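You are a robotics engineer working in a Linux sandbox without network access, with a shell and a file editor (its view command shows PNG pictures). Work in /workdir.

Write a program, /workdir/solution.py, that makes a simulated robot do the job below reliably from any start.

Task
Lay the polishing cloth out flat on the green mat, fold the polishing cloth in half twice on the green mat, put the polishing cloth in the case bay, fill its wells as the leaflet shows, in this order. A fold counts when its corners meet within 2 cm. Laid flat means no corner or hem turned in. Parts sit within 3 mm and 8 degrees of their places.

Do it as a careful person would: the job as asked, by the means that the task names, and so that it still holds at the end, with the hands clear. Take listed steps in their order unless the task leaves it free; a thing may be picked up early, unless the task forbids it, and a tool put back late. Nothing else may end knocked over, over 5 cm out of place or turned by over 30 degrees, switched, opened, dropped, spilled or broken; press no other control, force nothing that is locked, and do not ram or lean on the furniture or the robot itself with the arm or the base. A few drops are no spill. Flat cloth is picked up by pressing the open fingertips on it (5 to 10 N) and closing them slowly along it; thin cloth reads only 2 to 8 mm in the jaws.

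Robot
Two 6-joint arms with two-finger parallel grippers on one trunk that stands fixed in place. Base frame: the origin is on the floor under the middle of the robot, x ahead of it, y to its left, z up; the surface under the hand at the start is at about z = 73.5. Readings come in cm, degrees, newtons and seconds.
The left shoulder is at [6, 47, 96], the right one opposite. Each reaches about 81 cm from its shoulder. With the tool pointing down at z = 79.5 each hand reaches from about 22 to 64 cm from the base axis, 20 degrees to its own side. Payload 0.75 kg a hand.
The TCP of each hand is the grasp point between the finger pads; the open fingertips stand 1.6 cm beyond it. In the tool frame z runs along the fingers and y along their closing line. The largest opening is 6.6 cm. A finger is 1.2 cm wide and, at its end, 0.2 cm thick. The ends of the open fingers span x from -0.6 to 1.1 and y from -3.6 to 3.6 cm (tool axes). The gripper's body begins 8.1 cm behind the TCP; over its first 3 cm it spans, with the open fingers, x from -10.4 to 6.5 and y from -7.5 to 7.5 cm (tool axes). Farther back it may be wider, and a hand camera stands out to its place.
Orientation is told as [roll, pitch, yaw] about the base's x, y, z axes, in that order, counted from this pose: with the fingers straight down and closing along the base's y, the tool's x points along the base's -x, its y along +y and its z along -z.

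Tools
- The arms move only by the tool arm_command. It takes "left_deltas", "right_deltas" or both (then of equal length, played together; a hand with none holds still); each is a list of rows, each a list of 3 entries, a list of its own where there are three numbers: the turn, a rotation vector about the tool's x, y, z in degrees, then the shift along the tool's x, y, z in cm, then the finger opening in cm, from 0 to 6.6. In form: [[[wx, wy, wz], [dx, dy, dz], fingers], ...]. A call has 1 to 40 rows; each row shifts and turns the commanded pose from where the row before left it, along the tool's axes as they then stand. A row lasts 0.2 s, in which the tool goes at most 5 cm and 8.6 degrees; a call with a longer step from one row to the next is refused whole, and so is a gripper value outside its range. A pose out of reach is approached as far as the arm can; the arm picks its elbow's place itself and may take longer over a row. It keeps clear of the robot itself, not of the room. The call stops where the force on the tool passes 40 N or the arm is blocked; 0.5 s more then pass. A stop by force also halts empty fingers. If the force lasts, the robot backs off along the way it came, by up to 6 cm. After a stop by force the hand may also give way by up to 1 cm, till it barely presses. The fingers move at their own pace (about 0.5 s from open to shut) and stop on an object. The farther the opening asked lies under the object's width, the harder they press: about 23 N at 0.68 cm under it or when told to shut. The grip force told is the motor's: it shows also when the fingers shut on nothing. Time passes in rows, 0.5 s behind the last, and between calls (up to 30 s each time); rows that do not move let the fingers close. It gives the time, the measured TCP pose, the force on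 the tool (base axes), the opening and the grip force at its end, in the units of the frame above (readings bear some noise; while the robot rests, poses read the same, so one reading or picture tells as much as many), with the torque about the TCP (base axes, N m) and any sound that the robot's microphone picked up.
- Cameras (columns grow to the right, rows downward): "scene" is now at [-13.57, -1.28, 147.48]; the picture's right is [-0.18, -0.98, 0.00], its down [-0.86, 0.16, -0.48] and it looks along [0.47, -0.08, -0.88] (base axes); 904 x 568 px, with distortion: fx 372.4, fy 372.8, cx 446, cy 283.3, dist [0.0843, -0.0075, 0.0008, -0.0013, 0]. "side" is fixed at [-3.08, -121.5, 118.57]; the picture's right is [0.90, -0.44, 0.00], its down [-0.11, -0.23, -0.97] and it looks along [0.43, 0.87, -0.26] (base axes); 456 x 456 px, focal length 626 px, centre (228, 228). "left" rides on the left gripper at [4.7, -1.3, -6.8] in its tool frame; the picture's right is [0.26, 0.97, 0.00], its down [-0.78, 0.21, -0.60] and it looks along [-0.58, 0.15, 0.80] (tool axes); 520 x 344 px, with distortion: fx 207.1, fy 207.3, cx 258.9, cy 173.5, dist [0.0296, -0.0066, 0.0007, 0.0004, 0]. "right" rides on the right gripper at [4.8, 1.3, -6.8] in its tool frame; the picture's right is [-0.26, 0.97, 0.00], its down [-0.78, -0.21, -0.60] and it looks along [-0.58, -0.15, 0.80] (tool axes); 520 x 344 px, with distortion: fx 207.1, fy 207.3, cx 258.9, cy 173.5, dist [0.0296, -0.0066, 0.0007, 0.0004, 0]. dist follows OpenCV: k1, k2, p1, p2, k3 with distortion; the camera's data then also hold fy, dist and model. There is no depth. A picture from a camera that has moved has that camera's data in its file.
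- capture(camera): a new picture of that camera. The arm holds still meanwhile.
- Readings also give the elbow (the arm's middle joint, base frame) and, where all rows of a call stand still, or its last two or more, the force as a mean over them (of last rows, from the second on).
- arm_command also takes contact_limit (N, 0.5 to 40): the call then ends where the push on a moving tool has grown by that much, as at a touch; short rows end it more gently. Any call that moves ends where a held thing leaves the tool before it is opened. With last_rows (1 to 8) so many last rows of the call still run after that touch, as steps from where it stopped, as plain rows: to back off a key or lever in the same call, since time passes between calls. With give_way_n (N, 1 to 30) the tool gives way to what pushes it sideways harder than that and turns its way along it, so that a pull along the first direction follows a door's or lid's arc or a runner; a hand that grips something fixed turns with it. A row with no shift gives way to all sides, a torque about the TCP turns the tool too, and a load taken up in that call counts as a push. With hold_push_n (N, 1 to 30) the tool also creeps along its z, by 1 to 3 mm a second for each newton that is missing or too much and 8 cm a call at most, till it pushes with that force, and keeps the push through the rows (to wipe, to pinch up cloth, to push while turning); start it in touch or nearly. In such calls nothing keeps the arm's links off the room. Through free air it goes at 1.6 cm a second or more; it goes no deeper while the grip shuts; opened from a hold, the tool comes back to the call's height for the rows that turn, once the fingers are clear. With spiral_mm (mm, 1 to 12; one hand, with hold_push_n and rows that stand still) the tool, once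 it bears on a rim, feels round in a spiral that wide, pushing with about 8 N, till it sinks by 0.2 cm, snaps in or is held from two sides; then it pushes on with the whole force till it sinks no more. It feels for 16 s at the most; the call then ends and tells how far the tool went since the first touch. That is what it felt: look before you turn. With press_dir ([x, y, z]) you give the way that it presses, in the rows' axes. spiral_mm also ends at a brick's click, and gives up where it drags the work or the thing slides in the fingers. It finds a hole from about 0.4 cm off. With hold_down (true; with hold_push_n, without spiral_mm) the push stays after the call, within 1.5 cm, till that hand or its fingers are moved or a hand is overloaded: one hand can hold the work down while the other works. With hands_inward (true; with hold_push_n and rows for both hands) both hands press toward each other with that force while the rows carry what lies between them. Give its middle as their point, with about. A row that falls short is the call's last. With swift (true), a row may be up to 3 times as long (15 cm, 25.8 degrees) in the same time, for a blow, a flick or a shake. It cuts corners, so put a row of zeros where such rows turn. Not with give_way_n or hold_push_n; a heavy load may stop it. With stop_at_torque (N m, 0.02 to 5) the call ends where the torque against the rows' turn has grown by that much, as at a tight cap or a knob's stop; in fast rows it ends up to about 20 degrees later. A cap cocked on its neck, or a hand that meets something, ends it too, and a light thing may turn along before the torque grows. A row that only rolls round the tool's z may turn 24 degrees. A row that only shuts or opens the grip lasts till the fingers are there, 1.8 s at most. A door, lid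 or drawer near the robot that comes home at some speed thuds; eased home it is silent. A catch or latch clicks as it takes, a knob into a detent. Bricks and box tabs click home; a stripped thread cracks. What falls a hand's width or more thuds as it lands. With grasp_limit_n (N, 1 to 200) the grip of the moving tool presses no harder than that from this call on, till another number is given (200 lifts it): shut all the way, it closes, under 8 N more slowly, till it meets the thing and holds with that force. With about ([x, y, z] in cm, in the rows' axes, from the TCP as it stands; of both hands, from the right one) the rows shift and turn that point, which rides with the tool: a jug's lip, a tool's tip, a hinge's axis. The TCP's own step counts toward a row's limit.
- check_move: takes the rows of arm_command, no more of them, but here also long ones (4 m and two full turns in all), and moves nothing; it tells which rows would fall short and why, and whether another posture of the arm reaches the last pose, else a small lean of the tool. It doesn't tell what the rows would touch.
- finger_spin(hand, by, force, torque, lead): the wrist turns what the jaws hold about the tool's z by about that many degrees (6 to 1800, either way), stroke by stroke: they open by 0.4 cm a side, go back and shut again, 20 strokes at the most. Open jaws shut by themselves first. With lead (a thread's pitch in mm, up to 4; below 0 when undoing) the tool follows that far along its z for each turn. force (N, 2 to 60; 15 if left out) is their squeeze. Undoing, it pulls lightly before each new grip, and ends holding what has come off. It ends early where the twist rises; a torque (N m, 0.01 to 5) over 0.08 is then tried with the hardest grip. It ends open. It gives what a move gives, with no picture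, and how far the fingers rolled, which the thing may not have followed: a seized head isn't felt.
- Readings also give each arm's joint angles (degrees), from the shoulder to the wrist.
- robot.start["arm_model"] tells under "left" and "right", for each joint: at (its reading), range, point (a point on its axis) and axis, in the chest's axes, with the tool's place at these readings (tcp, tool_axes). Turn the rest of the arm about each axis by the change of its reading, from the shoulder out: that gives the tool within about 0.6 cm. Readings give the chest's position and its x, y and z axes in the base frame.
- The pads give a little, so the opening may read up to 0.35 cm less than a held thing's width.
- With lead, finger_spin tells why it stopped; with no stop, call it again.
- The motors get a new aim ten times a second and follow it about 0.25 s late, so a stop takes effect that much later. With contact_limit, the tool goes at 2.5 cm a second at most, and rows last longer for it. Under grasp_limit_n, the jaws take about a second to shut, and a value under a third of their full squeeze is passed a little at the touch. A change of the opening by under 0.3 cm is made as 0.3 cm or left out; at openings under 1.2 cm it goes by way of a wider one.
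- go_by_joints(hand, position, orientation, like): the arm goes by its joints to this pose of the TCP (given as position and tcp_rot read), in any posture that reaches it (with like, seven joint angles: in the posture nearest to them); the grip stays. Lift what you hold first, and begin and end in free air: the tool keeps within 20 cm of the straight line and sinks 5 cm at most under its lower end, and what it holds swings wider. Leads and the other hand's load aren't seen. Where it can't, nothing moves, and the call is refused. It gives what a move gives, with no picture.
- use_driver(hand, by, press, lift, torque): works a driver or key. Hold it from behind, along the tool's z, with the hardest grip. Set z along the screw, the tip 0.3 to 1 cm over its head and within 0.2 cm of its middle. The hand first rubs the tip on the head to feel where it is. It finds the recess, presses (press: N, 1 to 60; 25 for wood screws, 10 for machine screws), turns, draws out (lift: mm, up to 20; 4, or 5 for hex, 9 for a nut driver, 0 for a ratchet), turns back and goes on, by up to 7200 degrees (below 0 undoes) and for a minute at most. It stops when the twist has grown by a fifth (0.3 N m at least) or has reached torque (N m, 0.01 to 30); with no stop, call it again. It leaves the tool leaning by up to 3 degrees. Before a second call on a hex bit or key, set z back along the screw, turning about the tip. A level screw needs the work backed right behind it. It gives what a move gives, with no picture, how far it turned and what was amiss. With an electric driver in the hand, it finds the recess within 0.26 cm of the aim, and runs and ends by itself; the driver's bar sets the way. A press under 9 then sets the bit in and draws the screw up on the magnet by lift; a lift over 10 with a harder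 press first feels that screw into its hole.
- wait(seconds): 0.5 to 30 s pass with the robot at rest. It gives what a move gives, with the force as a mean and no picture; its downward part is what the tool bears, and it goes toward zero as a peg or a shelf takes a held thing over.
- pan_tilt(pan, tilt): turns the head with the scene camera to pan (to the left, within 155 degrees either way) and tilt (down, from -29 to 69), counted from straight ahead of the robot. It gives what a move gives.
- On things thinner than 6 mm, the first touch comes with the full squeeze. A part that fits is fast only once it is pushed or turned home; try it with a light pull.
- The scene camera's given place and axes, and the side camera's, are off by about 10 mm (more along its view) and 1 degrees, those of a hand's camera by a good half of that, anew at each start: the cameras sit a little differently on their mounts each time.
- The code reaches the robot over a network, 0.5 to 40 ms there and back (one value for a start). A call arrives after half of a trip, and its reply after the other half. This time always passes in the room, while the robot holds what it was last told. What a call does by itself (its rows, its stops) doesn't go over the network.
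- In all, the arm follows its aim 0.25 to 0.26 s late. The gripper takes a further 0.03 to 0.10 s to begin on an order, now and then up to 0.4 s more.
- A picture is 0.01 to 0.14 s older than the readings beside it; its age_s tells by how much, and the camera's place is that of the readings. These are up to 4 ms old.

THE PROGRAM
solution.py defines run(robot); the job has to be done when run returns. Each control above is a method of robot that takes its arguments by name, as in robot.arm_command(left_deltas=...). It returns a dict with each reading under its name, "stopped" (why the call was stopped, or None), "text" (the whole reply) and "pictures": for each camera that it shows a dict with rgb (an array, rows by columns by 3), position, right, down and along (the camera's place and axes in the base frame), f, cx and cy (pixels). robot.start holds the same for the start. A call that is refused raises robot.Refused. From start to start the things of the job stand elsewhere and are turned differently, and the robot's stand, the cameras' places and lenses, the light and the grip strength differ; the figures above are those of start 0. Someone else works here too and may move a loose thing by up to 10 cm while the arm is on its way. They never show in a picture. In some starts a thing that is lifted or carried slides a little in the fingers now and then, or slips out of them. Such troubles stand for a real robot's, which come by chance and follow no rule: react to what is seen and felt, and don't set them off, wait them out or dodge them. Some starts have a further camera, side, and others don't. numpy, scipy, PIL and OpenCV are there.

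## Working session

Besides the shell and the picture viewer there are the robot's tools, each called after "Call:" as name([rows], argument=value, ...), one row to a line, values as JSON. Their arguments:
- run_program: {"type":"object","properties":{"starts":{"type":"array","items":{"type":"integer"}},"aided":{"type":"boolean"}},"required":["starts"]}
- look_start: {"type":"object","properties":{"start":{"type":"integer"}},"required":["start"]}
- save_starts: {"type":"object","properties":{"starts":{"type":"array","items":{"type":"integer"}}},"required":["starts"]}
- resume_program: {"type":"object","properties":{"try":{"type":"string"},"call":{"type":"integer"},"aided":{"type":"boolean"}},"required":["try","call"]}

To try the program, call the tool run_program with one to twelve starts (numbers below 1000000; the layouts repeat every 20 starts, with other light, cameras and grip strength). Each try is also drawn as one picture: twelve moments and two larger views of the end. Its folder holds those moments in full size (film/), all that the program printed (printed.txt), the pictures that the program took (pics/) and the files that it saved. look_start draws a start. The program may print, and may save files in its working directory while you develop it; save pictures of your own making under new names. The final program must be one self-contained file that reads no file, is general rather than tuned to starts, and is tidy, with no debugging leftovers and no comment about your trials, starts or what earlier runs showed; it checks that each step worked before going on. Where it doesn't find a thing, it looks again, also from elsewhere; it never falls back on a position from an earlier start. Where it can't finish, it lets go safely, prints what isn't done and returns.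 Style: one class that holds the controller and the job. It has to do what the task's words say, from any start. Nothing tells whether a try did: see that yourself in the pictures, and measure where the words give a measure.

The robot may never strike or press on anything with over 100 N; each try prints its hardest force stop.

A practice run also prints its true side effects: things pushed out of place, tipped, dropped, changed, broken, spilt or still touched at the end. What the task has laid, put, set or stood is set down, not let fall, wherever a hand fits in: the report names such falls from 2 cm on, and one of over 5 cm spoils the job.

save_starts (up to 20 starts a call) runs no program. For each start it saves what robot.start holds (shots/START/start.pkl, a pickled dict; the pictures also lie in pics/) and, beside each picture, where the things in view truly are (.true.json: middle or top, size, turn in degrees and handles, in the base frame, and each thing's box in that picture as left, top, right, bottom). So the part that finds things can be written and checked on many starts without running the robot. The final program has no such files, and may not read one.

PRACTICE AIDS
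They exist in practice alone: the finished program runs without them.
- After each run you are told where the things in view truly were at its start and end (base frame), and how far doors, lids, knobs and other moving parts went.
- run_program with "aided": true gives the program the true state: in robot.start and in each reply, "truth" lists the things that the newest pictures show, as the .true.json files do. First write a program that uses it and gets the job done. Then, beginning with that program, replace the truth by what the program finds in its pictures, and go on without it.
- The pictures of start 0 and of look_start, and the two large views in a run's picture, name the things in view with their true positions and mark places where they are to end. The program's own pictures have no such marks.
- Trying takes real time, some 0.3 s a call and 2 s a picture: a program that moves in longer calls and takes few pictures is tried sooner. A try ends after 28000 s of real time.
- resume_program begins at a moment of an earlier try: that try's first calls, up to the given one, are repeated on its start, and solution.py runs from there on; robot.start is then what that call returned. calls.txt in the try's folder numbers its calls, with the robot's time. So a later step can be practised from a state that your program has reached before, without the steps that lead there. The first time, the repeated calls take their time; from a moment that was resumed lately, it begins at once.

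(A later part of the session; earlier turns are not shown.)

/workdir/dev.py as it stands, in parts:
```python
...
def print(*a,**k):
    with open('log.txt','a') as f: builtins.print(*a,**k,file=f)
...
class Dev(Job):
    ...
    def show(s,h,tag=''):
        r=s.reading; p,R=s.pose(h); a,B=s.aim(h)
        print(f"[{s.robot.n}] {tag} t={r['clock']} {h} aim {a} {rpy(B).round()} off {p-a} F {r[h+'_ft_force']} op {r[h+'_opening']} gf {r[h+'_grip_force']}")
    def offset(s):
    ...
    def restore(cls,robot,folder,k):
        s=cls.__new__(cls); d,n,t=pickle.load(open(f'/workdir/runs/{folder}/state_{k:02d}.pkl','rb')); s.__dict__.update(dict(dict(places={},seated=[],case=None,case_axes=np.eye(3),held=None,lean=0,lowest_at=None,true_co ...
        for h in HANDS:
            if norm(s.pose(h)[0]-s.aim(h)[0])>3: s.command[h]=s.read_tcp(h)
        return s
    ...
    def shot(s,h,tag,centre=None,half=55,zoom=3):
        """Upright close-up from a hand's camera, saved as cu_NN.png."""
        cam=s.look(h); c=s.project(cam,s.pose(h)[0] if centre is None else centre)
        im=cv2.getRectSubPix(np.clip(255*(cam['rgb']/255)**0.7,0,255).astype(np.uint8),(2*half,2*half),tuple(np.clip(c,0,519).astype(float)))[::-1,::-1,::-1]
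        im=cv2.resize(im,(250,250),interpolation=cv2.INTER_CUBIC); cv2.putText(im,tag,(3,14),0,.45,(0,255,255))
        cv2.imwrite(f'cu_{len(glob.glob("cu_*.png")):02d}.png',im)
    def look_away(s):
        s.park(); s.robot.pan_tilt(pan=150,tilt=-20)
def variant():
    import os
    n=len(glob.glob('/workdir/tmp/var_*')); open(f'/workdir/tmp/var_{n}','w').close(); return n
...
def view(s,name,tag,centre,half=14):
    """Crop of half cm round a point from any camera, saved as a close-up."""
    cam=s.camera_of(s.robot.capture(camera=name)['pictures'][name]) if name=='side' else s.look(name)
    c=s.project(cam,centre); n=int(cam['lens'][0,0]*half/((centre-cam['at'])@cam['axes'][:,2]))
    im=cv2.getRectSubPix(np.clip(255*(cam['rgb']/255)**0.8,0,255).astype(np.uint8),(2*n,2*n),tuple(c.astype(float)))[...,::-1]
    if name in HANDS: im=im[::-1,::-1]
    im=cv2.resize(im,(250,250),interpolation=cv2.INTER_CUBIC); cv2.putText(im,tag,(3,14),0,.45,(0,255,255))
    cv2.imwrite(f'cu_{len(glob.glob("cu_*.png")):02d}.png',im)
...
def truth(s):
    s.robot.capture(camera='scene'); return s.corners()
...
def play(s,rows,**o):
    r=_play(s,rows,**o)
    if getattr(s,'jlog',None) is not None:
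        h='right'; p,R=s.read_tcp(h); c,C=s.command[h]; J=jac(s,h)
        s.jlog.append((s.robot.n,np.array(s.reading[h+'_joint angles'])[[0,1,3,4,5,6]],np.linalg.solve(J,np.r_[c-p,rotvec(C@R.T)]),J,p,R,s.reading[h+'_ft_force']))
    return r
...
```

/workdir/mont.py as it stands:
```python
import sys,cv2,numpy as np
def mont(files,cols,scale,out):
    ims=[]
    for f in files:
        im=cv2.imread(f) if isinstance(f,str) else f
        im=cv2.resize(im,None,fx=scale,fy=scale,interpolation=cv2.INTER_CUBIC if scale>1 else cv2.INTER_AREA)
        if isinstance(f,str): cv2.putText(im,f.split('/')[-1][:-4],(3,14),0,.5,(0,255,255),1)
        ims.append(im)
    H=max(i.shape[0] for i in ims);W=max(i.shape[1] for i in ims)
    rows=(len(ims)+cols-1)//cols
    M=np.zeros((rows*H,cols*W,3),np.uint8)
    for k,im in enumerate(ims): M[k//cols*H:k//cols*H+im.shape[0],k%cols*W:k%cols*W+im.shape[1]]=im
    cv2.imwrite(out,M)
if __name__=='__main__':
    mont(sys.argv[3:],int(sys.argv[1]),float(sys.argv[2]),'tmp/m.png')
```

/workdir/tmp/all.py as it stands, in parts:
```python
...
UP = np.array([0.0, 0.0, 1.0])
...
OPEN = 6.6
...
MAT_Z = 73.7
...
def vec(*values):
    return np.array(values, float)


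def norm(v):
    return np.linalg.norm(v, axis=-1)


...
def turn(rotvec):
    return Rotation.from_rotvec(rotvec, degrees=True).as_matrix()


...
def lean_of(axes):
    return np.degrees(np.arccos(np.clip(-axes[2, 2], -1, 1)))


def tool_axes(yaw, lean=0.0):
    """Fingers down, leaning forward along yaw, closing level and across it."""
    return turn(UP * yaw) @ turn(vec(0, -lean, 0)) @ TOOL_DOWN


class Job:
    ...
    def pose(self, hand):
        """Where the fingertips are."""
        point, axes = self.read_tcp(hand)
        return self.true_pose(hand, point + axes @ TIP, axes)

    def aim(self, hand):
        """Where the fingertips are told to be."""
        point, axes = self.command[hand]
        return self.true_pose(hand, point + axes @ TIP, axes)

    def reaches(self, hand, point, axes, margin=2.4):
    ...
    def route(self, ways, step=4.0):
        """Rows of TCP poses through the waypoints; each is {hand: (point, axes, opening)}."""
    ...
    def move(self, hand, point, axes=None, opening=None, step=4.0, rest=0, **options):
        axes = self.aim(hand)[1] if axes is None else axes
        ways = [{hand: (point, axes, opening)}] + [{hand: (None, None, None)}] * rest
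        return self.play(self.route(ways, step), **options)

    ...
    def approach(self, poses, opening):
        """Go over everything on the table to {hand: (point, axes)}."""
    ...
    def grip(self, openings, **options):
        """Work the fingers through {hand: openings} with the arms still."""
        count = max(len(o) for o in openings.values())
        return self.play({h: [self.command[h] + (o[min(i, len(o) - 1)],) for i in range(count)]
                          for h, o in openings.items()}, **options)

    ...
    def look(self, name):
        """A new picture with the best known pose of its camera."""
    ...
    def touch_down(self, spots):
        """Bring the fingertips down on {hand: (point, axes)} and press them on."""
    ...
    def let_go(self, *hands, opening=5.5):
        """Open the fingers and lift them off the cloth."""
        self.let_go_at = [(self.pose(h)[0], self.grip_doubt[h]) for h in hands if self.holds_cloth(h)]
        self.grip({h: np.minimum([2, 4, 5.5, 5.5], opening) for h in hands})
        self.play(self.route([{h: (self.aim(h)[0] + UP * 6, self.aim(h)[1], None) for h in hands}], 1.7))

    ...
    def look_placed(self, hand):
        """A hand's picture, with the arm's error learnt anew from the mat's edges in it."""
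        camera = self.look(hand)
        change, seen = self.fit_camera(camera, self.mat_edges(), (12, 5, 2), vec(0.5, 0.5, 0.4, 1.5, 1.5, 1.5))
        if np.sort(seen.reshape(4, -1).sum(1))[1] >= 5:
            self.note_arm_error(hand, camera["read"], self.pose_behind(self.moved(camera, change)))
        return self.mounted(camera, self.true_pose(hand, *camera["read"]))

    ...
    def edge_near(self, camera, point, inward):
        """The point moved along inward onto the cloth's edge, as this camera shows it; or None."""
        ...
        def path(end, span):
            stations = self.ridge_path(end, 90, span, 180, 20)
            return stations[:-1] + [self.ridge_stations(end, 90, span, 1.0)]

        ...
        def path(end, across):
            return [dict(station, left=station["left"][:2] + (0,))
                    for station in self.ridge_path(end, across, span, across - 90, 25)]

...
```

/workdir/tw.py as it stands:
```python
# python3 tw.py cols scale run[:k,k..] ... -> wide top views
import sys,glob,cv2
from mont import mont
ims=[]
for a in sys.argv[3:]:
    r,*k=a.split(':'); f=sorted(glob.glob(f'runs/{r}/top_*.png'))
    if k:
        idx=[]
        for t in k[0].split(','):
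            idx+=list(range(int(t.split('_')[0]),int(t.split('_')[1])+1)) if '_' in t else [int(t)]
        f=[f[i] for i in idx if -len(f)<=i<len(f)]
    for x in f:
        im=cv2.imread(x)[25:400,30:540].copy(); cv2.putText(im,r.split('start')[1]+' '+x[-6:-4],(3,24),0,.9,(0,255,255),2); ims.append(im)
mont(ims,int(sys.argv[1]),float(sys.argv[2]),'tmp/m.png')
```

Call:
run_program(starts=[240,262,286,307,328,349,370,391], aided=true)

```text
start 240: the program ran to its end; ended at 196 s after 143 calls; force stops 0; side effects: none; picture: runs/081_start240/film.png
truly, at the start (base frame, cm): polishing cloth middle [51.6, 38.3, 74.9], its own corners [[55.9, 45.3, 72.0], [48.5, 39.7, 73.6], [42.5, 30.1, 73.6], [62.6, 35.6, 73.6]], 27% lying open; green mat top [51.0, 6.0, 73.7], turned -90.0 degrees; case bay top [56.5, -25.0, 73.9], turned -90.0 degrees; lens spray middle [32.7, -27.9, 77.9], turned 76.0 degrees; dust blower middle [41.3, -27.2, 77.9], turned -83.0 degrees; swab tube middle [33.1, -17.2, 77.3], turned -169.0 degrees; dusting brush middle [42.0, -33.4, 77.1], turned -109.0 degrees; grease pot middle [41.3, -20.6, 75.3], turned 159.0 degrees; colour filter middle [36.6, -38.0, 75.1], turned -121.0 degrees; colour filter middle [49.2, -49.6, 75.1], turned 172.0 degrees; optics care case middle [56.5, -30.0, 74.7], turned -90.0 degrees; narrow copper plate middle [37.0, -49.5, 74.9], turned -90.0 degrees; wide copper plate middle [37.0, -54.5, 74.9], turned -90.0 degrees; lower cell frame middle [47.0, -60.0, 74.1], turned -90.0 degrees; plate rest middle [37.0, -58.5, 74.1], turned 0.0 degrees; wide copper plate middle [37.0, -61.3, 74.9], turned -90.0 degrees
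truly, at the end (base frame, cm): polishing cloth middle [45.4, 3.4, 74.8], its own corners [[45.0, 12.3, 74.7], [37.2, 3.7, 73.8], [53.9, 12.3, 73.8], [48.9, 13.9, 74.2]], 35% lying open; green mat top [51.0, 6.0, 73.7], turned -90.0 degrees; case bay top [56.5, -25.0, 73.9], turned -90.0 degrees; lens spray middle [32.7, -27.9, 77.9], turned 76.0 degrees; dust blower middle [41.3, -27.2, 77.9], turned -83.0 degrees; swab tube middle [33.1, -17.2, 77.3], turned -169.0 degrees; dusting brush middle [42.0, -33.4, 77.1], turned -109.0 degrees; grease pot middle [41.3, -20.6, 75.3], turned 159.0 degrees; colour filter middle [36.6, -38.0, 75.1], turned -121.0 degrees; colour filter middle [49.2, -49.6, 75.1], turned 172.0 degrees; narrow copper plate middle [37.0, -49.5, 74.9], turned -90.0 degrees; wide copper plate middle [37.0, -54.5, 74.9], turned -90.0 degrees; plate rest middle [37.0, -58.5, 74.1], turned 0.0 degrees; wide copper plate middle [37.0, -61.3, 74.9], turned -90.0 degrees; narrow copper plate middle [37.0, -66.7, 74.9], turned -90.0 degrees; lower cell frame middle [47.0, -60.0, 74.1], turned -90.0 degrees

start 262: the program ran to its end; ended at 61 s after 48 calls; force stops 0; side effects: none; picture: runs/081_start262/film.png
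truly, at the start (base frame, cm): polishing cloth middle [46.0, 44.3, 74.4], its own corners [[39.6, 51.6, 64.7], [42.0, 45.5, 73.6], [42.3, 31.7, 73.6], [53.0, 46.0, 73.8]], 24% lying open; green mat top [46.0, 11.0, 73.7], turned -90.0 degrees; case bay top [51.5, -20.0, 73.9], turned -90.0 degrees; lens spray middle [27.3, -31.9, 77.9], turned 96.0 degrees; dust blower middle [34.7, -25.3, 77.9], turned -6.0 degrees; swab tube middle [39.6, -44.9, 77.3], turned 174.0 degrees; dusting brush middle [33.4, -31.0, 77.1], turned 92.0 degrees; grease pot middle [27.3, -12.3, 75.3], turned -8.0 degrees; colour filter middle [34.8, -18.8, 75.1], turned -117.0 degrees; colour filter middle [34.9, -37.1, 75.1], turned 33.0 degrees; optics care case middle [51.5, -25.0, 74.7], turned -90.0 degrees; narrow copper plate middle [32.0, -44.5, 74.9], turned -90.0 degrees
truly, at the end (base frame, cm): polishing cloth middle [46.1, 42.8, 74.3], its own corners [[41.1, 52.3, 64.9], [42.0, 45.5, 73.6], [42.6, 29.6, 73.6], [56.0, 42.5, 73.8]], 28% lying open; green mat top [46.0, 11.0, 73.7], turned -90.0 degrees; case bay top [51.5, -20.0, 73.9], turned -90.0 degrees; lens spray middle [27.3, -31.9, 77.9], turned 96.0 degrees; dust blower middle [34.7, -25.3, 77.9], turned -6.0 degrees; swab tube middle [39.6, -44.9, 77.3], turned 174.0 degrees; dusting brush middle [33.4, -31.0, 77.1], turned 92.0 degrees; grease pot middle [27.3, -12.3, 75.3], turned -8.0 degrees; colour filter middle [34.8, -18.8, 75.1], turned -117.0 degrees; colour filter middle [34.9, -37.1, 75.1], turned 33.0 degrees; narrow copper plate middle [32.0, -44.5, 74.9], turned -90.0 degrees; wide copper plate middle [32.0, -49.5, 74.9], turned -90.0 degrees; wide copper plate middle [32.0, -56.3, 74.9], turned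 -90.0 degrees; plate rest middle [32.0, -53.5, 74.1], turned 0.0 degrees; narrow copper plate middle [32.0, -61.7, 74.9], turned -90.0 degrees; lower cell frame middle [42.0, -55.0, 74.1], turned -90.0 degrees

start 286: the program ran to its end; ended at 54 s after 40 calls; force stops 0; side effects: none; picture: runs/081_start286/film.png
truly, at the start (base frame, cm): polishing cloth middle [48.8, 33.4, 75.1], its own corners [[54.1, 39.4, 74.1], [46.3, 36.4, 73.6], [38.2, 24.5, 73.8], [60.5, 33.7, 73.6]], 31% lying open; green mat top [46.0, 6.0, 73.7], turned -90.0 degrees; case bay top [51.5, -25.0, 73.9], turned -90.0 degrees; lens spray middle [27.2, -37.0, 77.9], turned 3.0 degrees; dust blower middle [35.7, -38.6, 77.9], turned -172.0 degrees; swab tube middle [27.4, -18.0, 77.3], turned 63.0 degrees; dusting brush middle [33.2, -16.8, 77.1], turned 59.0 degrees; grease pot middle [36.1, -29.6, 75.3], turned 61.0 degrees; colour filter middle [42.9, -48.6, 75.1], turned 167.0 degrees; colour filter middle [29.4, -22.8, 75.1], turned -178.0 degrees; optics care case middle [51.5, -30.0, 74.7], turned -90.0 degrees; narrow copper plate middle [32.0, -49.5, 74.9], turned -90.0 degrees; wide copper plate middle [32.0, -54.5, 74.9], turned -90.0 degrees
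truly, at the end (base frame, cm): polishing cloth middle [40.1, 16.1, 74.9], its own corners [[44.1, 29.1, 74.4], [39.0, 25.0, 73.7], [32.0, -2.4, 73.8], [52.7, 17.3, 73.8]], 37% lying open; green mat top [46.0, 6.0, 73.7], turned -90.0 degrees; case bay top [51.5, -25.0, 73.9], turned -90.0 degrees; lens spray middle [27.2, -37.0, 77.9], turned 3.0 degrees; dust blower middle [35.7, -38.6, 77.9], turned -172.0 degrees; swab tube middle [27.4, -18.0, 77.3], turned 63.0 degrees; dusting brush middle [33.2, -16.8, 77.1], turned 59.0 degrees; grease pot middle [36.1, -29.6, 75.3], turned 61.0 degrees; colour filter middle [42.9, -48.6, 75.1], turned 167.0 degrees; colour filter middle [29.4, -22.8, 75.1], turned -178.0 degrees; narrow copper plate middle [32.0, -49.5, 74.9], turned -90.0 degrees; wide copper plate middle [32.0, -54.5, 74.9], turned -90.0 degrees; plate rest middle [32.0, -58.5, 74.1], turned 0.0 degrees; wide copper plate middle [32.0, -61.3, 74.9], turned -90.0 degrees; narrow copper plate middle [32.0, -66.7, 74.9], turned -90.0 degrees; lower cell frame middle [42.0, -60.0, 74.1], turned -90.0 degrees

start 307: the program ran to its end; ended at 150 s after 120 calls; force stops 0; side effects: none; picture: runs/081_start307/film.png
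truly, at the start (base frame, cm): polishing cloth middle [44.8, 22.6, 75.2], its own corners [[48.9, 28.4, 74.7], [41.8, 24.7, 73.6], [36.3, 14.6, 73.8], [55.6, 21.6, 73.6]], 25% lying open; green mat top [51.0, -4.0, 73.7], turned -90.0 degrees; case bay top [56.5, -35.0, 73.9], turned -90.0 degrees; lens spray middle [33.5, -46.0, 77.9], turned -143.0 degrees; dust blower middle [41.6, -35.1, 77.9], turned -109.0 degrees; swab tube middle [30.6, -26.1, 77.3], turned -20.0 degrees; dusting brush middle [32.9, -50.8, 77.1], turned 14.0 degrees; grease pot middle [36.7, -27.6, 75.3], turned 53.0 degrees; colour filter middle [40.0, -41.1, 75.1], turned -78.0 degrees; colour filter middle [34.5, -39.5, 75.1], turned -114.0 degrees; optics care case middle [56.5, -40.0, 74.7], turned -90.0 degrees; narrow copper plate middle [37.0, -59.5, 74.9], turned -90.0 degrees; wide copper plate middle [37.0, -64.5, 74.9], turned -90.0 degrees
truly, at the end (base frame, cm): polishing cloth middle [48.3, -2.0, 73.9], its own corners [[33.6, 12.6, 73.8], [35.7, -16.5, 73.9], [61.3, -17.1, 73.8], [62.9, 12.2, 74.0]], 94% lying open; green mat top [51.0, -4.0, 73.7], turned -90.0 degrees; case bay top [56.5, -35.0, 73.9], turned -90.0 degrees; lens spray middle [33.5, -46.0, 77.9], turned -143.0 degrees; dust blower middle [41.6, -35.1, 77.9], turned -109.0 degrees; swab tube middle [30.6, -26.1, 77.3], turned -20.0 degrees; dusting brush middle [32.9, -50.8, 77.1], turned 14.0 degrees; grease pot middle [36.7, -27.6, 75.3], turned 53.0 degrees; colour filter middle [40.0, -41.1, 75.1], turned -78.0 degrees; colour filter middle [34.5, -39.5, 75.1], turned -114.0 degrees; narrow copper plate middle [37.0, -59.5, 74.9], turned -90.0 degrees; wide copper plate middle [37.0, -64.5,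 74.9], turned -90.0 degrees; plate rest middle [37.0, -68.5, 74.1], turned 0.0 degrees; wide copper plate middle [37.0, -71.3, 74.9], turned -90.0 degrees; narrow copper plate middle [37.0, -76.7, 74.9], turned -90.0 degrees; lower cell frame middle [47.0, -70.0, 74.1], turned -90.0 degrees

start 328: the program ran to its end; ended at 161 s after 121 calls; force stops 0; side effects: none; picture: runs/081_start328/film.png
truly, at the start (base frame, cm): polishing cloth middle [43.4, 29.1, 75.1], its own corners [[48.3, 34.5, 74.0], [40.3, 31.5, 73.6], [32.0, 21.0, 73.6], [55.7, 27.6, 73.6]], 31% lying open; green mat top [46.0, 1.0, 73.7], turned -90.0 degrees; case bay top [51.5, -30.0, 73.9], turned -90.0 degrees; lens spray middle [36.2, -36.2, 77.9], turned -44.0 degrees; dust blower middle [35.5, -45.2, 77.9], turned -137.0 degrees; swab tube middle [37.6, -53.6, 77.3], turned 157.0 degrees; dusting brush middle [30.1, -23.6, 77.1], turned -164.0 degrees; grease pot middle [35.0, -22.9, 75.3], turned 93.0 degrees; colour filter middle [29.4, -41.4, 75.1], turned 104.0 degrees; colour filter middle [33.7, -29.1, 75.1], turned -3.0 degrees; optics care case middle [51.5, -35.0, 74.7], turned -90.0 degrees; narrow copper plate middle [32.0, -54.5, 74.9], turned -90.0 degrees
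truly, at the end (base frame, cm): polishing cloth middle [46.7, 6.0, 73.9], its own corners [[34.6, 22.7, 73.6], [32.1, -6.5, 74.0], [58.1, -10.6, 74.5], [56.4, 18.4, 73.9]], 89% lying open; green mat top [46.0, 1.0, 73.7], turned -90.0 degrees; case bay top [51.5, -30.0, 73.9], turned -90.0 degrees; lens spray middle [36.2, -36.2, 77.9], turned -44.0 degrees; dust blower middle [35.5, -45.2, 77.9], turned -137.0 degrees; swab tube middle [37.6, -53.6, 77.3], turned 157.0 degrees; dusting brush middle [30.1, -23.6, 77.1], turned -164.0 degrees; grease pot middle [35.0, -22.9, 75.3], turned 93.0 degrees; colour filter middle [29.4, -41.4, 75.1], turned 104.0 degrees; colour filter middle [33.7, -29.1, 75.1], turned -3.0 degrees; narrow copper plate middle [32.0, -54.5, 74.9], turned -90.0 degrees; wide copper plate middle [32.0, -59.5, 74.9], turned -90.0 degrees; plate rest middle [32.0, -63.5, 74.1], turned 0.0 degrees; wide copper plate middle [32.0, -66.3, 74.9], turned -90.0 degrees; narrow copper plate middle [32.0, -71.7, 74.9], turned -90.0 degrees; lower cell frame middle [42.0, -65.0, 74.1], turned -90.0 degrees

start 349: the program ran to its end; ended at 50 s after 39 calls; force stops 1, the hardest at 40 N; side effects: none; picture: runs/081_start349/film.png
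truly, at the start (base frame, cm): polishing cloth middle [46.9, 38.5, 74.6], its own corners [[44.4, 47.0, 64.6], [43.6, 41.1, 73.6], [36.6, 28.2, 73.6], [57.8, 37.0, 73.6]], 31% lying open; green mat top [46.0, 6.0, 73.7], turned -90.0 degrees; case bay top [51.5, -25.0, 73.9], turned -90.0 degrees; lens spray middle [29.2, -36.9, 77.9], turned -79.0 degrees; dust blower middle [36.1, -15.1, 77.9], turned 148.0 degrees; swab tube middle [37.0, -43.7, 77.3], turned -107.0 degrees; dusting brush middle [29.4, -15.5, 77.1], turned -39.0 degrees; grease pot middle [34.1, -27.8, 75.3], turned -68.0 degrees; colour filter middle [29.7, -42.1, 75.1], turned 100.0 degrees; colour filter middle [31.7, -21.4, 75.1], turned 43.0 degrees; optics care case middle [51.5, -30.0, 74.7], turned -90.0 degrees; narrow copper plate middle [32.0, -49.5, 74.9], turned -90.0 degrees; wide copper plate middle [32.0, -54.5, 74.9], turned -90.0 degrees; plate rest middle [32.0, -58.5, 74.1], turned 0.0 degrees
truly, at the end (base frame, cm): polishing cloth middle [46.8, 38.1, 74.5], its own corners [[44.3, 46.9, 64.6], [43.5, 41.1, 73.6], [37.1, 25.2, 73.6], [57.8, 37.0, 73.6]], 33% lying open; green mat top [46.0, 6.0, 73.7], turned -90.0 degrees; case bay top [51.5, -25.0, 73.9], turned -90.0 degrees; lens spray middle [29.2, -36.9, 77.9], turned -79.0 degrees; dust blower middle [36.1, -15.1, 77.9], turned 148.0 degrees; swab tube middle [37.0, -43.7, 77.3], turned -107.0 degrees; dusting brush middle [29.4, -15.5, 77.1], turned -39.0 degrees; grease pot middle [34.1, -27.8, 75.3], turned -68.0 degrees; colour filter middle [29.7, -42.1, 75.1], turned 100.0 degrees; colour filter middle [31.7, -21.4, 75.1], turned 43.0 degrees; narrow copper plate middle [32.0, -49.5, 74.9], turned -90.0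 degrees; wide copper plate middle [32.0, -54.5, 74.9], turned -90.0 degrees; plate rest middle [32.0, -58.5, 74.1], turned 0.0 degrees; wide copper plate middle [32.0, -61.3, 74.9], turned -90.0 degrees; narrow copper plate middle [32.0, -66.7, 74.9], turned -90.0 degrees; lower cell frame middle [42.0, -60.0, 74.1], turned -90.0 degrees

start 370: the program ran to its end; ended at 238 s after 185 calls; force stops 0; side effects: none; picture: runs/081_start370/film.png
truly, at the start (base frame, cm): polishing cloth middle [52.9, 33.4, 75.2], its own corners [[55.7, 40.6, 74.0], [49.8, 33.8, 73.6], [48.8, 22.7, 73.8], [61.7, 35.8, 73.6]], 23% lying open; green mat top [46.0, 11.0, 73.7], turned -90.0 degrees; case bay top [51.5, -20.0, 73.9], turned -90.0 degrees; lens spray middle [38.0, -10.2, 77.9], turned 1.0 degrees; dust blower middle [35.4, -16.2, 77.9], turned -94.0 degrees; swab tube middle [35.5, -36.8, 77.3], turned -8.0 degrees; dusting brush middle [28.3, -29.5, 77.1], turned -26.0 degrees; grease pot middle [29.6, -22.3, 75.3], turned -70.0 degrees; colour filter middle [34.4, -31.9, 75.1], turned 98.0 degrees; colour filter middle [28.8, -14.8, 75.1], turned 86.0 degrees; optics care case middle [51.5, -25.0, 74.7], turned -90.0 degrees; narrow copper plate middle [32.0, -44.5, 74.9], turned -90.0 degrees; wide copper plate middle [32.0, -49.5, 74.9], turned -90.0 degrees; plate rest middle [32.0, -53.5, 74.1], turned 0.0 degrees; lower cell frame middle [42.0, -55.0, 74.1], turned -90.0 degrees; leaflet middle [77.5, -18.4, 86.8], turned -88.0 degrees
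truly, at the end (base frame, cm): polishing cloth middle [41.8, 12.5, 74.6], its own corners [[42.6, 22.9, 73.9], [42.5, 21.9, 73.9], [40.7, 20.6, 74.5], [43.1, 21.1, 74.2]], 26% lying open; green mat top [46.0, 11.0, 73.7], turned -90.0 degrees; case bay top [51.5, -20.0, 73.9], turned -90.0 degrees; lens spray middle [38.0, -10.2, 77.9], turned 1.0 degrees; dust blower middle [35.4, -16.2, 77.9], turned -94.0 degrees; swab tube middle [35.5, -36.8, 77.3], turned -8.0 degrees; dusting brush middle [28.3, -29.5, 77.1], turned -26.0 degrees; grease pot middle [29.6, -22.3, 75.3], turned -70.0 degrees; colour filter middle [34.4, -31.9, 75.1], turned 98.0 degrees; colour filter middle [28.8, -14.8, 75.1], turned 86.0 degrees; narrow copper plate middle [32.0, -44.5, 74.9], turned -90.0 degrees; wide copper plate middle [32.0, -49.5, 74.9], turned -90.0 degrees; wide copper plate middle [32.0, -56.3, 74.9], turned -90.0 degrees; plate rest middle [32.0, -53.5, 74.1], turned 0.0 degrees; narrow copper plate middle [32.0, -61.7, 74.9], turned -90.0 degrees; lower cell frame middle [42.0, -55.0, 74.1], turned -90.0 degrees

start 391: the program ran to its end; ended at 223 s after 168 calls; force stops 0; side effects: none; picture: runs/081_start391/film.png
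truly, at the start (base frame, cm): polishing cloth middle [51.0, 36.2, 75.2], its own corners [[56.3, 41.8, 74.3], [47.6, 38.7, 73.6], [40.8, 27.7, 73.9], [62.0, 33.2, 73.6]], 28% lying open; green mat top [51.0, 11.0, 73.7], turned -90.0 degrees; case bay top [56.5, -20.0, 73.9], turned -90.0 degrees; lens spray middle [39.1, -21.0, 77.9], turned -94.0 degrees; dust blower middle [41.4, -31.5, 77.9], turned 17.0 degrees; swab tube middle [43.1, -42.2, 77.3], turned -54.0 degrees; dusting brush middle [41.6, -13.8, 77.1], turned -69.0 degrees; grease pot middle [49.8, -44.0, 75.3], turned 5.0 degrees; colour filter middle [32.0, -37.3, 75.1], turned -30.0 degrees; colour filter middle [35.0, -28.5, 75.1], turned -117.0 degrees
truly, at the end (base frame, cm): polishing cloth middle [40.8, 8.8, 74.9], its own corners [[48.4, 11.4, 73.9], [47.9, 10.4, 73.9], [47.7, 9.1, 73.8], [46.2, 12.6, 73.8]], 20% lying open; green mat top [51.0, 11.0, 73.7], turned -90.0 degrees; case bay top [56.5, -20.0, 73.9], turned -90.0 degrees; lens spray middle [39.1, -21.0, 77.9], turned -94.0 degrees; dust blower middle [41.4, -31.5, 77.9], turned 17.0 degrees; swab tube middle [43.1, -42.2, 77.3], turned -54.0 degrees; dusting brush middle [41.6, -13.8, 77.1], turned -69.0 degrees; grease pot middle [49.8, -44.0, 75.3], turned 5.0 degrees; colour filter middle [32.0, -37.3, 75.1], turned -30.0 degrees; colour filter middle [35.0, -28.5, 75.1], turned -117.0 degrees; narrow copper plate middle [37.0, -44.5, 74.9], turned -90.0 degrees; wide copper plate middle [37.0, -49.5, 74.9], turned -90.0 degrees; wide copper plate middle [37.0, -56.3, 74.9], turned -90.0 degrees; plate rest middle [37.0, -53.5, 74.1], turned 0.0 degrees; narrow copper plate middle [37.0, -61.7, 74.9], turned -90.0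 degrees; lower cell frame middle [47.0, -55.0, 74.1], turned -90.0 degrees
```

```bash
cd /workdir && for d in runs/081_*; do echo "== $d"; grep -E '^(R |NOTE|apart|retreat|SPREAD|Traceback|.*Error)|STOP' $d/log.txt | cut -c1-220; done
```

```text
== runs/081_start240
R variant virtual 0 edge 0 hem_edge 1
R lay a833 lnrf [29.4 29.5 28.7 28.5] diag [40.1 42. ] z [ 0.5 -0.1  0.3  1.5] top 1.6 over 1.5 #2
R pull a877 lnrf [29.7 29.  29.5 29.6] diag [41.2 42. ] z [0.6 0.1 0.3 0.5] top 0.6 over -0.1 #3
R fold1 [0.79 1.32 1.32 0.79] x [-2.8 -2.6 -2.4 -2.7] w 15.2 #4
apart (np.float64(3.3), {'left': (-89, 30), 'right': (61, 30)})
retreat -0.1 (np.float64(3.2), {'left': (-89, 30), 'right': (61, 30)})
R hung z [0.1 0.1 2.6 2.5] x [3.6 0.4 8.1 7. ] [0.24, 0.18]
R True
SPREAD 3d 18.78 2d 18.78
== runs/081_start262
R variant virtual 1 edge 0 hem_edge 1
NOTE nopath
R lay a220 lnrf [19.9 11.1 15.9 18.6] diag [14.3 24.4] z [ 0.1 -8.8 -0.1 -0.1] top 4.8 over 22.6 #2
== runs/081_start286
R variant virtual 0 edge 1 hem_edge 1
NOTE nopath
R lay a307 lnrf [14.6  6.6 28.3 28.6] diag [15.7 33.7] z [0.1 0.7 0.  0.1] top 5.5 over 4.6 #2
== runs/081_start307
R variant virtual 1 edge 1 hem_edge 1
R lay a832 lnrf [28.6 29.1 27.7 28.9] diag [39.7 41.1] z [0.2 0.1 0.2 0.4] top 1.4 over -0.3 #2
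R pull a868 lnrf [29.7 29.3 29.3 29. ] diag [41.2 41.7] z [0.3 0.1 0.2 0.2] top 1.4 over -0.7 #3
== runs/081_start328
R variant virtual 0 edge 0 hem_edge 0
R lay a806 lnrf [28.3 29.5 29.  27.8] diag [39.2 41.8] z [0.1 0.1 0.3 0.9] top 1.7 over 1.1 #2
R pull a842 lnrf [25.  28.9 29.1 29.1] diag [37. 42.] z [0.1 0.  0.3 0.9] top 1.5 over 1.4 #3
R pull a822 lnrf [22.2 29.3 29.1 28.8] diag [35.4 41.5] z [ 0.4 -0.1  0.3  0.8] top 1.4 over 3.6 #4
== runs/081_start349
R variant virtual 1 edge 0 hem_edge 0
  [32] STOP stopped in row 3 (left hand): the force on the tool passed its limit at 40 N (the readings are from after the stop); the commanded pose is now the measured one
NOTE nopath
R lay a267 lnrf [10.7 17.1 23.8 19. ] diag [24.6 14.9] z [-9.1 -0.1 -0.1 -0.1] top 5.1 over 23.0 #2
== runs/081_start370
R variant virtual 0 edge 1 hem_edge 0
R lay a804 lnrf [26.9 29.5 28.4 28. ] diag [38.  41.7] z [0.1 0.1 0.3 0.9] top 2.4 over -0.9 #2
R pull a840 lnrf [28.3 29.2 28.4 27.3] diag [39.1 40.9] z [0.1 0.1 0.3 0.3] top 2.1 over -0.1 #3
R pull a854 lnrf [28.9 29.  28.8 27.8] diag [39.5 41.5] z [0.1 0.1 0.3 0.7] top 1.6 over 0.3 #4
R fold1 [1.16 0.95 0.95 1.16] x [-0.6 -0.8 -0.8 -0.9] w 15.3 #5
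apart (np.float64(3.8), {'left': (0, 0), 'right': (15, 30)})
retreat 0.1 (np.float64(3.5), {'left': (0, 0), 'right': (15, 30)})
R hung z [1.  1.2 1.  3.2] x [7.8 6.5 4.7 6.2] [0.23, 0.23]
R True
SPREAD 3d 3.04 2d 2.98
== runs/081_start391
R variant virtual 1 edge 1 hem_edge 0
R lay a859 lnrf [29.7 29.5 27.6 29.3] diag [40.7 41.4] z [0.6 0.1 0.2 0.1] top 1.2 over 0.4 #2
R pull a870 lnrf [29.5 29.1 29.2 29.2] diag [41.3 41.6] z [0.6 0.1 0.2 0.1] top 0.7 over -0.6 #3
R fold1 [0.87 0.64 0.64 0.87] x [-4.5 -4.7 -4.9 -4.4] w 15.2 #4
apart (np.float64(4.2), {'left': (2, 0), 'right': (2, 30)})
retreat 0.1 (np.float64(3.7), {'left': (2, 0), 'right': (2, 30)})
R hung z [1.3 1.4 1.9 2.5] x [7.9 6.4 6.2 7. ] [0.27, 0.17]
R False
SPREAD 3d 3.81 2d 3.81
```

```bash
cd /workdir && rm -f tmp/m.png; python3 tw.py 6 0.47 081_start240:0_5 081_start370:1_6 081_start391:0_5 081_start328:0_4
```

```text
(no output)
```

View /workdir/tmp/m.png

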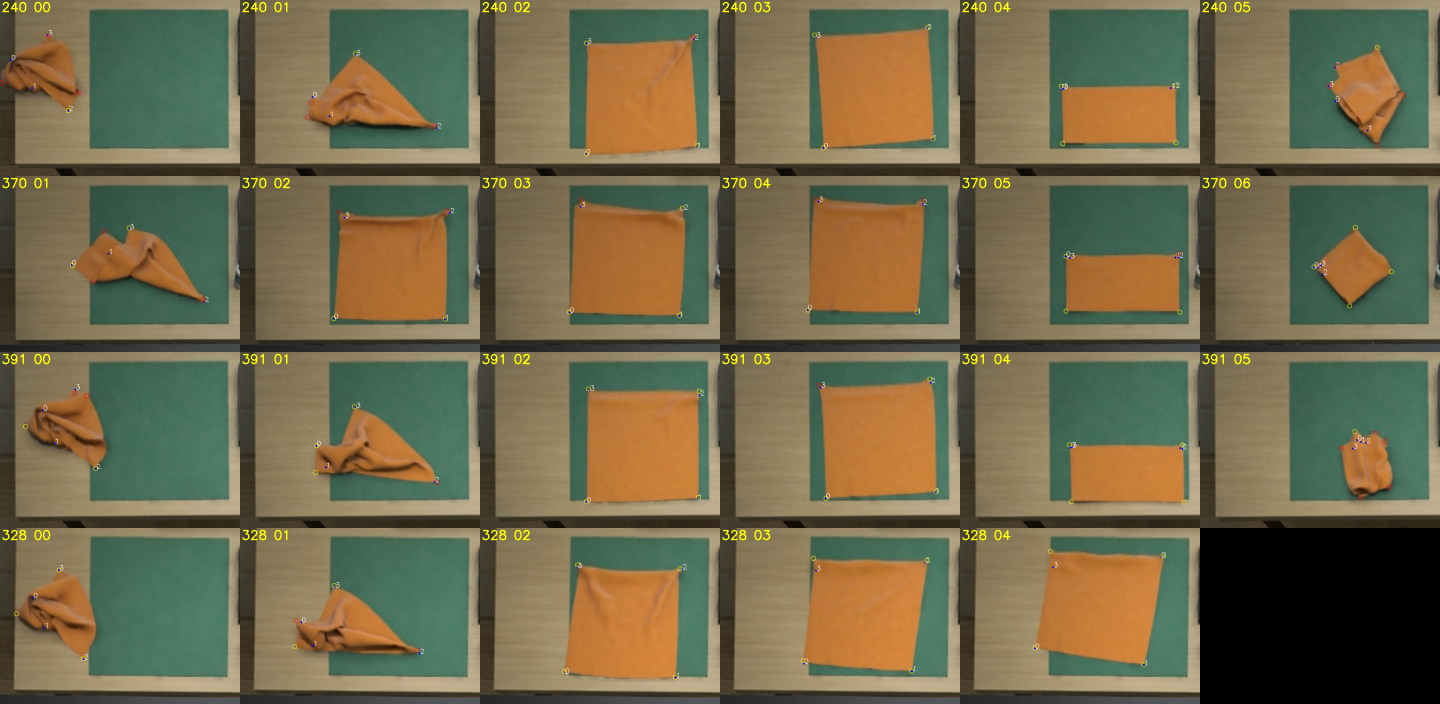

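```bash
cd /workdir && for s in 240 370 391; do echo "== $s"; sed -n '/^R pull/,$p' runs/081_start$s/log.txt | tac | sed '/^R pull/q' | tac | grep -v '^    area' | cut -c1-250 | sed 's/ F \[[^]]*\]//g; s/ gf [0-9.]*//g'; done
```

```text
== 240
R pull a877 lnrf [29.7 29.  29.5 29.6] diag [41.2 42. ] z [0.6 0.1 0.3 0.5] top 0.6 over -0.1 #3
[90] edge 29.75 t=123.3
[90] middle [-3.45 15.89  0.1 ] [-3.59 15.59  0.1 ] t=123.3
[91] edge 29.63 t=123.3
[91] middle [ -1.3  -13.72   0.1 ] [ -1.49 -13.89   0.1 ] t=123.3
[103] pinch t=138.9 | l at [-4.2 14.4  1.6] lag [0.7 0.1 1.1] yaw -86 lean 2 op 0.24 | r at [ -1.9 -13.1   1. ] lag [0.3 0.3 1.7] yaw 94 lean 3 op 0.27
[103] strip at [-15.8   0.    0. ] cost 105 t=138.9
[110] laid t=150.6 | l at [-15.7  14.    1.3] lag [-0.1 -0.  -0.3] yaw -90 lean 1 op 0.24 | r at [-15.6 -14.3   1.2] lag [-0.2  0.3 -0.2] yaw 91 lean 0 op 0.24
[114] SNAP 4 see t=158.8 [[-2.8, 15.2, 0.1], [-2.6, -13.8, 0.1], [-2.4, -15.0, 0.6], [-2.7, 14.7, 0.7]] top 74.4 open 0.52
R fold1 [0.79 1.32 1.32 0.79] x [-2.8 -2.6 -2.4 -2.7] w 15.2 #4
apart (np.float64(3.3), {'left': (-89, 30), 'right': (61, 30)})
hem [-2.4  0.   0.1] fold [-17.1  -0.1   0.1] true [[-2.8, 15.2, 0.1], [-2.6, -13.8, 0.1], [-2.4, -15.0, 0.6], [-2.7, 14.7, 0.7]]
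retreat -0.1 (np.float64(3.2), {'left': (-89, 30), 'right': (61, 30)})
[132] pinch t=176.6 | l at [-3.9 -0.1  1.5] lag [0.7 0.1 1.4] yaw -90 lean 30 op 0.24 | r at [-15.8  -0.7   1.5] lag [-0.5  0.7  1.4] yaw 60 lean 29 op 0.18
[132] square at [ 0.51 -6.    0.  ] 30 cost 4 t=176.6
R hung z [0.1 0.1 2.6 2.5] x [3.6 0.4 8.1 7. ] [0.24, 0.18]
[137] laid t=184.3 | l at [ 5.7 -3.2  1. ] lag [0.5 0.4 0.3] yaw -60 lean 30 op 0.21 | r at [-4.8 -9.3  1.2] lag [-0.3  0.   0.1] yaw 90 lean 30 op 0.18
[141] SNAP 5 see t=192.4 [[-6.0, 6.3, 1.0], [-13.8, -2.3, 0.1], [2.9, 6.3, 0.1], [-2.1, 7.9, 0.5]] top 77.4 open 0.35
R True
SPREAD 3d 18.78 2d 18.78
== 370
R pull a854 lnrf [28.9 29.  28.8 27.8] diag [39.5 41.5] z [0.1 0.1 0.3 0.7] top 1.6 over 0.3 #4
[119] edge 29.65 t=149.9
[119] middle [-0.08 17.77  0.1 ] [ 0.09 17.91  0.1 ] t=149.9
[120] edge 28.63 t=149.9
[120] middle [ -0.39 -11.04   0.1 ] [ -0.84 -11.36   0.1 ] t=149.9
[132] pinch t=165.6 | l at [-0.1 16.8  1.9] lag [ 0.1 -0.   0.8] yaw -91 lean 1 op 0.29 | r at [ -0.9 -10.7   1.3] lag [0.  0.4 1.5] yaw 89 lean 13 op 0.25
[132] strip at [-13.85  -1.     0.  ] cost 38 t=165.6
[139] laid t=178.1 | l at [-13.6  12.7   1.3] lag [-0.3  0.1 -0.3] yaw -90 lean 1 op 0.27 | r at [-13.6 -14.8   1.2] lag [-0.3 -0.  -0.2] yaw 90 lean 1 op 0.25
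[143] SNAP 5 see t=184.9 [[-0.6, 14.1, 0.1], [-0.8, -15.0, 0.1], [-0.8, -15.9, 0.4], [-0.9, 13.0, 0.3]] top 74.6 open 0.51
R fold1 [1.16 0.95 0.95 1.16] x [-0.6 -0.8 -0.8 -0.9] w 15.3 #5
apart (np.float64(3.8), {'left': (0, 0), 'right': (15, 30)})
hem [-0.3 -1.1  0.1] fold [-15.   -1.    0.1] true [[-0.6, 14.1, 0.1], [-0.8, -15.0, 0.1], [-0.8, -15.9, 0.4], [-0.9, 13.0, 0.3]]
[159] slid 2.0,9 1.8,4 0.9,5 0.5,6 0.4,6  t=200.6 | l at [-3.9 -1.   0.3] lag [-2.1 -0.8 -0.7] yaw 1 lean 1 op 4.6
retreat 0.1 (np.float64(3.5), {'left': (0, 0), 'right': (15, 30)})
[174] pinch t=218.4 | l at [-0.9 -0.9  1.6] lag [ 0.2 -0.1  1.1] yaw -0 lean 1 op 0.23 | r at [-13.6  -1.5   1.2] lag [-0.   0.4  1.7] yaw 15 lean 30 op 0.23
[174] square at [ 0.51 -3.    0.  ] 45 cost 5 t=218.4
R hung z [1.  1.2 1.  3.2] x [7.8 6.5 4.7 6.2] [0.23, 0.23]
[179] laid t=226.5 | l at [5.2 1.7 1.4] lag [-0.1 -0.1 -0.1] yaw 45 lean 0 op 0.23 | r at [-4.6 -7.1  1.2] lag [ 0.5 -0.5  0.1] yaw 60 lean 30 op 0.36
[183] SNAP 6 see t=233.9 [[-3.4, 11.9, 0.2], [-3.5, 10.9, 0.2], [-5.3, 9.6, 0.8], [-2.9, 10.1, 0.5]] top 76.0 open 0.26
R True
SPREAD 3d 3.04 2d 2.98
== 391
R pull a870 lnrf [29.5 29.1 29.2 29.2] diag [41.3 41.6] z [0.6 0.1 0.2 0.1] top 0.7 over -0.6 #3
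[102] edge 29.53 t=133.6
[102] middle [-3.02 15.    0.1 ] [-3.19 14.48  0.1 ] t=133.6
[103] edge 29.42 t=133.6
[103] middle [ -1.25 -14.4    0.1 ] [ -1.6  -14.91   0.1 ] t=133.6
[115] pinch t=149.6 | l at [-3.7 13.3  1.7] lag [0.6 0.1 1. ] yaw -87 lean 2 op 0.23 | r at [ -2.5 -14.    1. ] lag [0.8 0.1 1.8] yaw 93 lean 15 op 0.27
[115] strip at [-17.8  -2.    0. ] cost 22 t=149.6
[122] laid t=162.1 | l at [-17.6  11.6   1.4] lag [-0.2  0.1 -0.4] yaw -90 lean 1 op 0.23 | r at [-17.7 -15.8   1.3] lag [-0.1  0.1 -0.3] yaw 90 lean 0 op 0.27
[126] SNAP 4 see t=169.0 [[-4.5, 13.0, 0.1], [-4.7, -16.3, 0.1], [-4.9, -16.9, 0.2], [-4.4, 12.5, 0.8]] top 74.5 open 0.5
R fold1 [0.87 0.64 0.64 0.87] x [-4.5 -4.7 -4.9 -4.4] w 15.2 #4
apart (np.float64(4.2), {'left': (2, 0), 'right': (2, 30)})
hem [-4.2 -1.9  0.1] fold [-18.9  -2.3   0.1] true [[-4.5, 13.0, 0.1], [-4.7, -16.3, 0.1], [-4.9, -16.9, 0.2], [-4.4, 12.5, 0.8]]
[141] slid 2.0,10 1.8,4 0.9,4 0.4,4  t=183.8 | l at [-7.7 -2.   0.3] lag [-2.  -0.5 -1. ] yaw 3 lean 1 op 4.6
retreat 0.1 (np.float64(3.7), {'left': (2, 0), 'right': (2, 30)})
[156] pinch t=202.2 | l at [-4.8 -1.4  1.4] lag [ 0.3 -0.5  1.3] yaw 2 lean 2 op 0.27 | r at [-17.3  -2.4   1.6] lag [-0.1  0.2  1.3] yaw 1 lean 30 op 0.17
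[156] square at [ -9.88 -15.08   0.  ] 0 cost inf t=202.2
R hung z [1.3 1.4 1.9 2.5] x [7.9 6.4 6.2 7. ] [0.27, 0.17]
  [161] TEXT right hand out of reach, approached as far as the arm can: row 1 (row 1: the arm is stretched; short by 2.0 cm and 0.0 degrees)
[166] SNAP 5 see t=218.9 [[-2.6, 0.4, 0.2], [-3.1, -0.6, 0.2], [-3.3, -1.9, 0.1], [-4.8, 1.6, 0.1]] top 77.3 open 0.2
R False
SPREAD 3d 3.81 2d 3.81
```

```bash
cd /workdir && cp solution.py tmp/exp_v2.py && rm -f tmp/var_* && cat > solution.py <<'EOF'
import sys; sys.path.insert(0,'/workdir')
from dev import *
from dev import print
import traceback
def attempt(s,y,kind,tilt=0,w=4.6,force=0,slow=False,push_in=0,inside=1.1):
    h='left'; hem=vec(s.hem_x,s.mat[1]+y,MAT_Z); out=vec(1,0,0)
    def spot(hem):
        for lean in range(0,43,2):
            if kind=='par': A=tool_axes(0,lean); p=hem-out*inside
            else: A=turn(vec(0,tilt,0))@tool_axes(-90,lean); p=hem+out*(0.6-w/2*np.cos(np.radians(tilt)))+UP*(w/2*np.sin(np.radians(tilt)))
            p=p+UP*(0.49*np.sin(np.radians(lean)))
            if s.reaches(h,p-UP*1.2,A,1.7): return p,A
    p,A=spot(hem); s.approach({h:(p+UP*9,A)},OPEN); s.look_placed(h); s.approach({h:(p+UP*4,A)},w+0.3)
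    e=s.edge_near(s.look(h),hem,out); p,A=spot(e if e is not None else hem); s.grip({h:[w]})
    before=truth(s); free=s.reading[h+'_ft_force'][2]
    s.touch_down({h:(p,A)})
    while s.reading[h+'_ft_force'][2]-free<force: s.move(h,s.aim(h)[0]-UP*0.4)
    f=s.reading[h+'_ft_force'][2]-free; off=s.pose(h)[0]-p
    if push_in: s.move(h,s.aim(h)[0]-out*(push_in+1.2),step=0.4,rest=1); off=s.pose(h)[0]-p
    a,B=s.aim(h)
    if slow or tilt:
        n=int(w/0.4); s.play(s.route([{h:(a-UP*(w/2*np.sin(np.radians(tilt)))*k/n,B,max(0,w*(1-k/n)) if w*(1-k/n)>1.2 else 0)} for k in range(1,n+1)]))
    s.grip({h:[0,0]}); s.move(h,p+UP*7,step=0.8,rest=1); after=truth(s)
    print('R',kind,'y',y,'tilt',tilt,'w',w,'slow',slow,'F %.0f'%f,'lean %.0f'%lean_of(A),'off',off.round(1),'op',s.reading[h+'_opening'],'moved',norm(after-before).round(1))
    view(s,'scene',f'{kind} {tilt} {force} {slow}',p+UP*2,12); s.shot(h,'',half=110)
    s.move(h,p+UP*0.8,step=1); s.let_go(h)
def run(robot):
    s=Dev.restore(robot,'081_start370',5); v=variant(); s.hem_x=s.mat[0]-0.4
    try:
        if v==0: attempt(s,8,'par',force=25); attempt(s,-9,'par',force=25,slow=True); attempt(s,0,'par',force=0,slow=True)
        if v==1: attempt(s,8,'edge',10,3); attempt(s,-9,'edge',18,3); 
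        if v==2: attempt(s,8,'edge',28,2.5,push_in=1); attempt(s,-7,'edge',10,2)
    except Exception: print(traceback.format_exc())
    finally: s.look_away()
EOF
sed -n 140,146p runs/081_start370/calls.txt | cut -c1-100
```

```text
140 180.0 s arm_command
141 181.4 s arm_command
142 184.9 s arm_command
143 185.0 s capture
144 189.7 s arm_command
145 189.8 s capture
146 189.8 s capture
```

Call:
resume_program(try="081_start370", call=143, aided=true)

```text
start 370: the program ran to its end; ended at 272 s after 79 calls; force stops 0; side effects: none; picture: runs/082_start370/film.png
truly, at the start (base frame, cm): polishing cloth middle [52.9, 33.4, 75.2], its own corners [[55.7, 40.6, 74.0], [49.8, 33.8, 73.6], [48.8, 22.7, 73.8], [61.7, 35.8, 73.6]], 23% lying open; green mat top [46.0, 11.0, 73.7], turned -90.0 degrees; case bay top [51.5, -20.0, 73.9], turned -90.0 degrees; lens spray middle [38.0, -10.2, 77.9], turned 1.0 degrees; dust blower middle [35.4, -16.2, 77.9], turned -94.0 degrees; swab tube middle [35.5, -36.8, 77.3], turned -8.0 degrees; dusting brush middle [28.3, -29.5, 77.1], turned -26.0 degrees; grease pot middle [29.6, -22.3, 75.3], turned -70.0 degrees; colour filter middle [34.4, -31.9, 75.1], turned 98.0 degrees; colour filter middle [28.8, -14.8, 75.1], turned 86.0 degrees; optics care case middle [51.5, -25.0, 74.7], turned -90.0 degrees; narrow copper plate middle [32.0, -44.5, 74.9], turned -90.0 degrees; wide copper plate middle [32.0, -49.5, 74.9], turned -90.0 degrees; plate rest middle [32.0, -53.5, 74.1], turned 0.0 degrees; lower cell frame middle [42.0, -55.0, 74.1], turned -90.0 degrees; leaflet middle [77.5, -18.4, 86.8], turned -88.0 degrees
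truly, at the end (base frame, cm): polishing cloth middle [40.4, 10.2, 74.2], its own corners [[45.4, 25.1, 73.8], [45.1, -4.1, 73.8], [49.0, 0.0, 75.5], [48.9, 20.2, 73.8]], 51% lying open; green mat top [46.0, 11.0, 73.7], turned -90.0 degrees; case bay top [51.5, -20.0, 73.9], turned -90.0 degrees; lens spray middle [38.0, -10.2, 77.9], turned 1.0 degrees; dust blower middle [35.4, -16.2, 77.9], turned -94.0 degrees; swab tube middle [35.5, -36.8, 77.3], turned -8.0 degrees; dusting brush middle [28.3, -29.5, 77.1], turned -26.0 degrees; grease pot middle [29.6, -22.3, 75.3], turned -70.0 degrees; colour filter middle [34.4, -31.9, 75.1], turned 98.0 degrees; colour filter middle [28.8, -14.8, 75.1], turned 86.0 degrees; narrow copper plate middle [32.0, -44.5, 74.9], turned -90.0 degrees; wide copper plate middle [32.0, -49.5, 74.9], turned -90.0 degrees; wide copper plate middle [32.0, -56.3, 74.9], turned -90.0 degrees; plate rest middle [32.0, -53.5, 74.1], turned 0.0 degrees; narrow copper plate middle [32.0, -61.7, 74.9], turned -90.0 degrees; lower cell frame middle [42.0, -55.0, 74.1], turned -90.0 degrees
```

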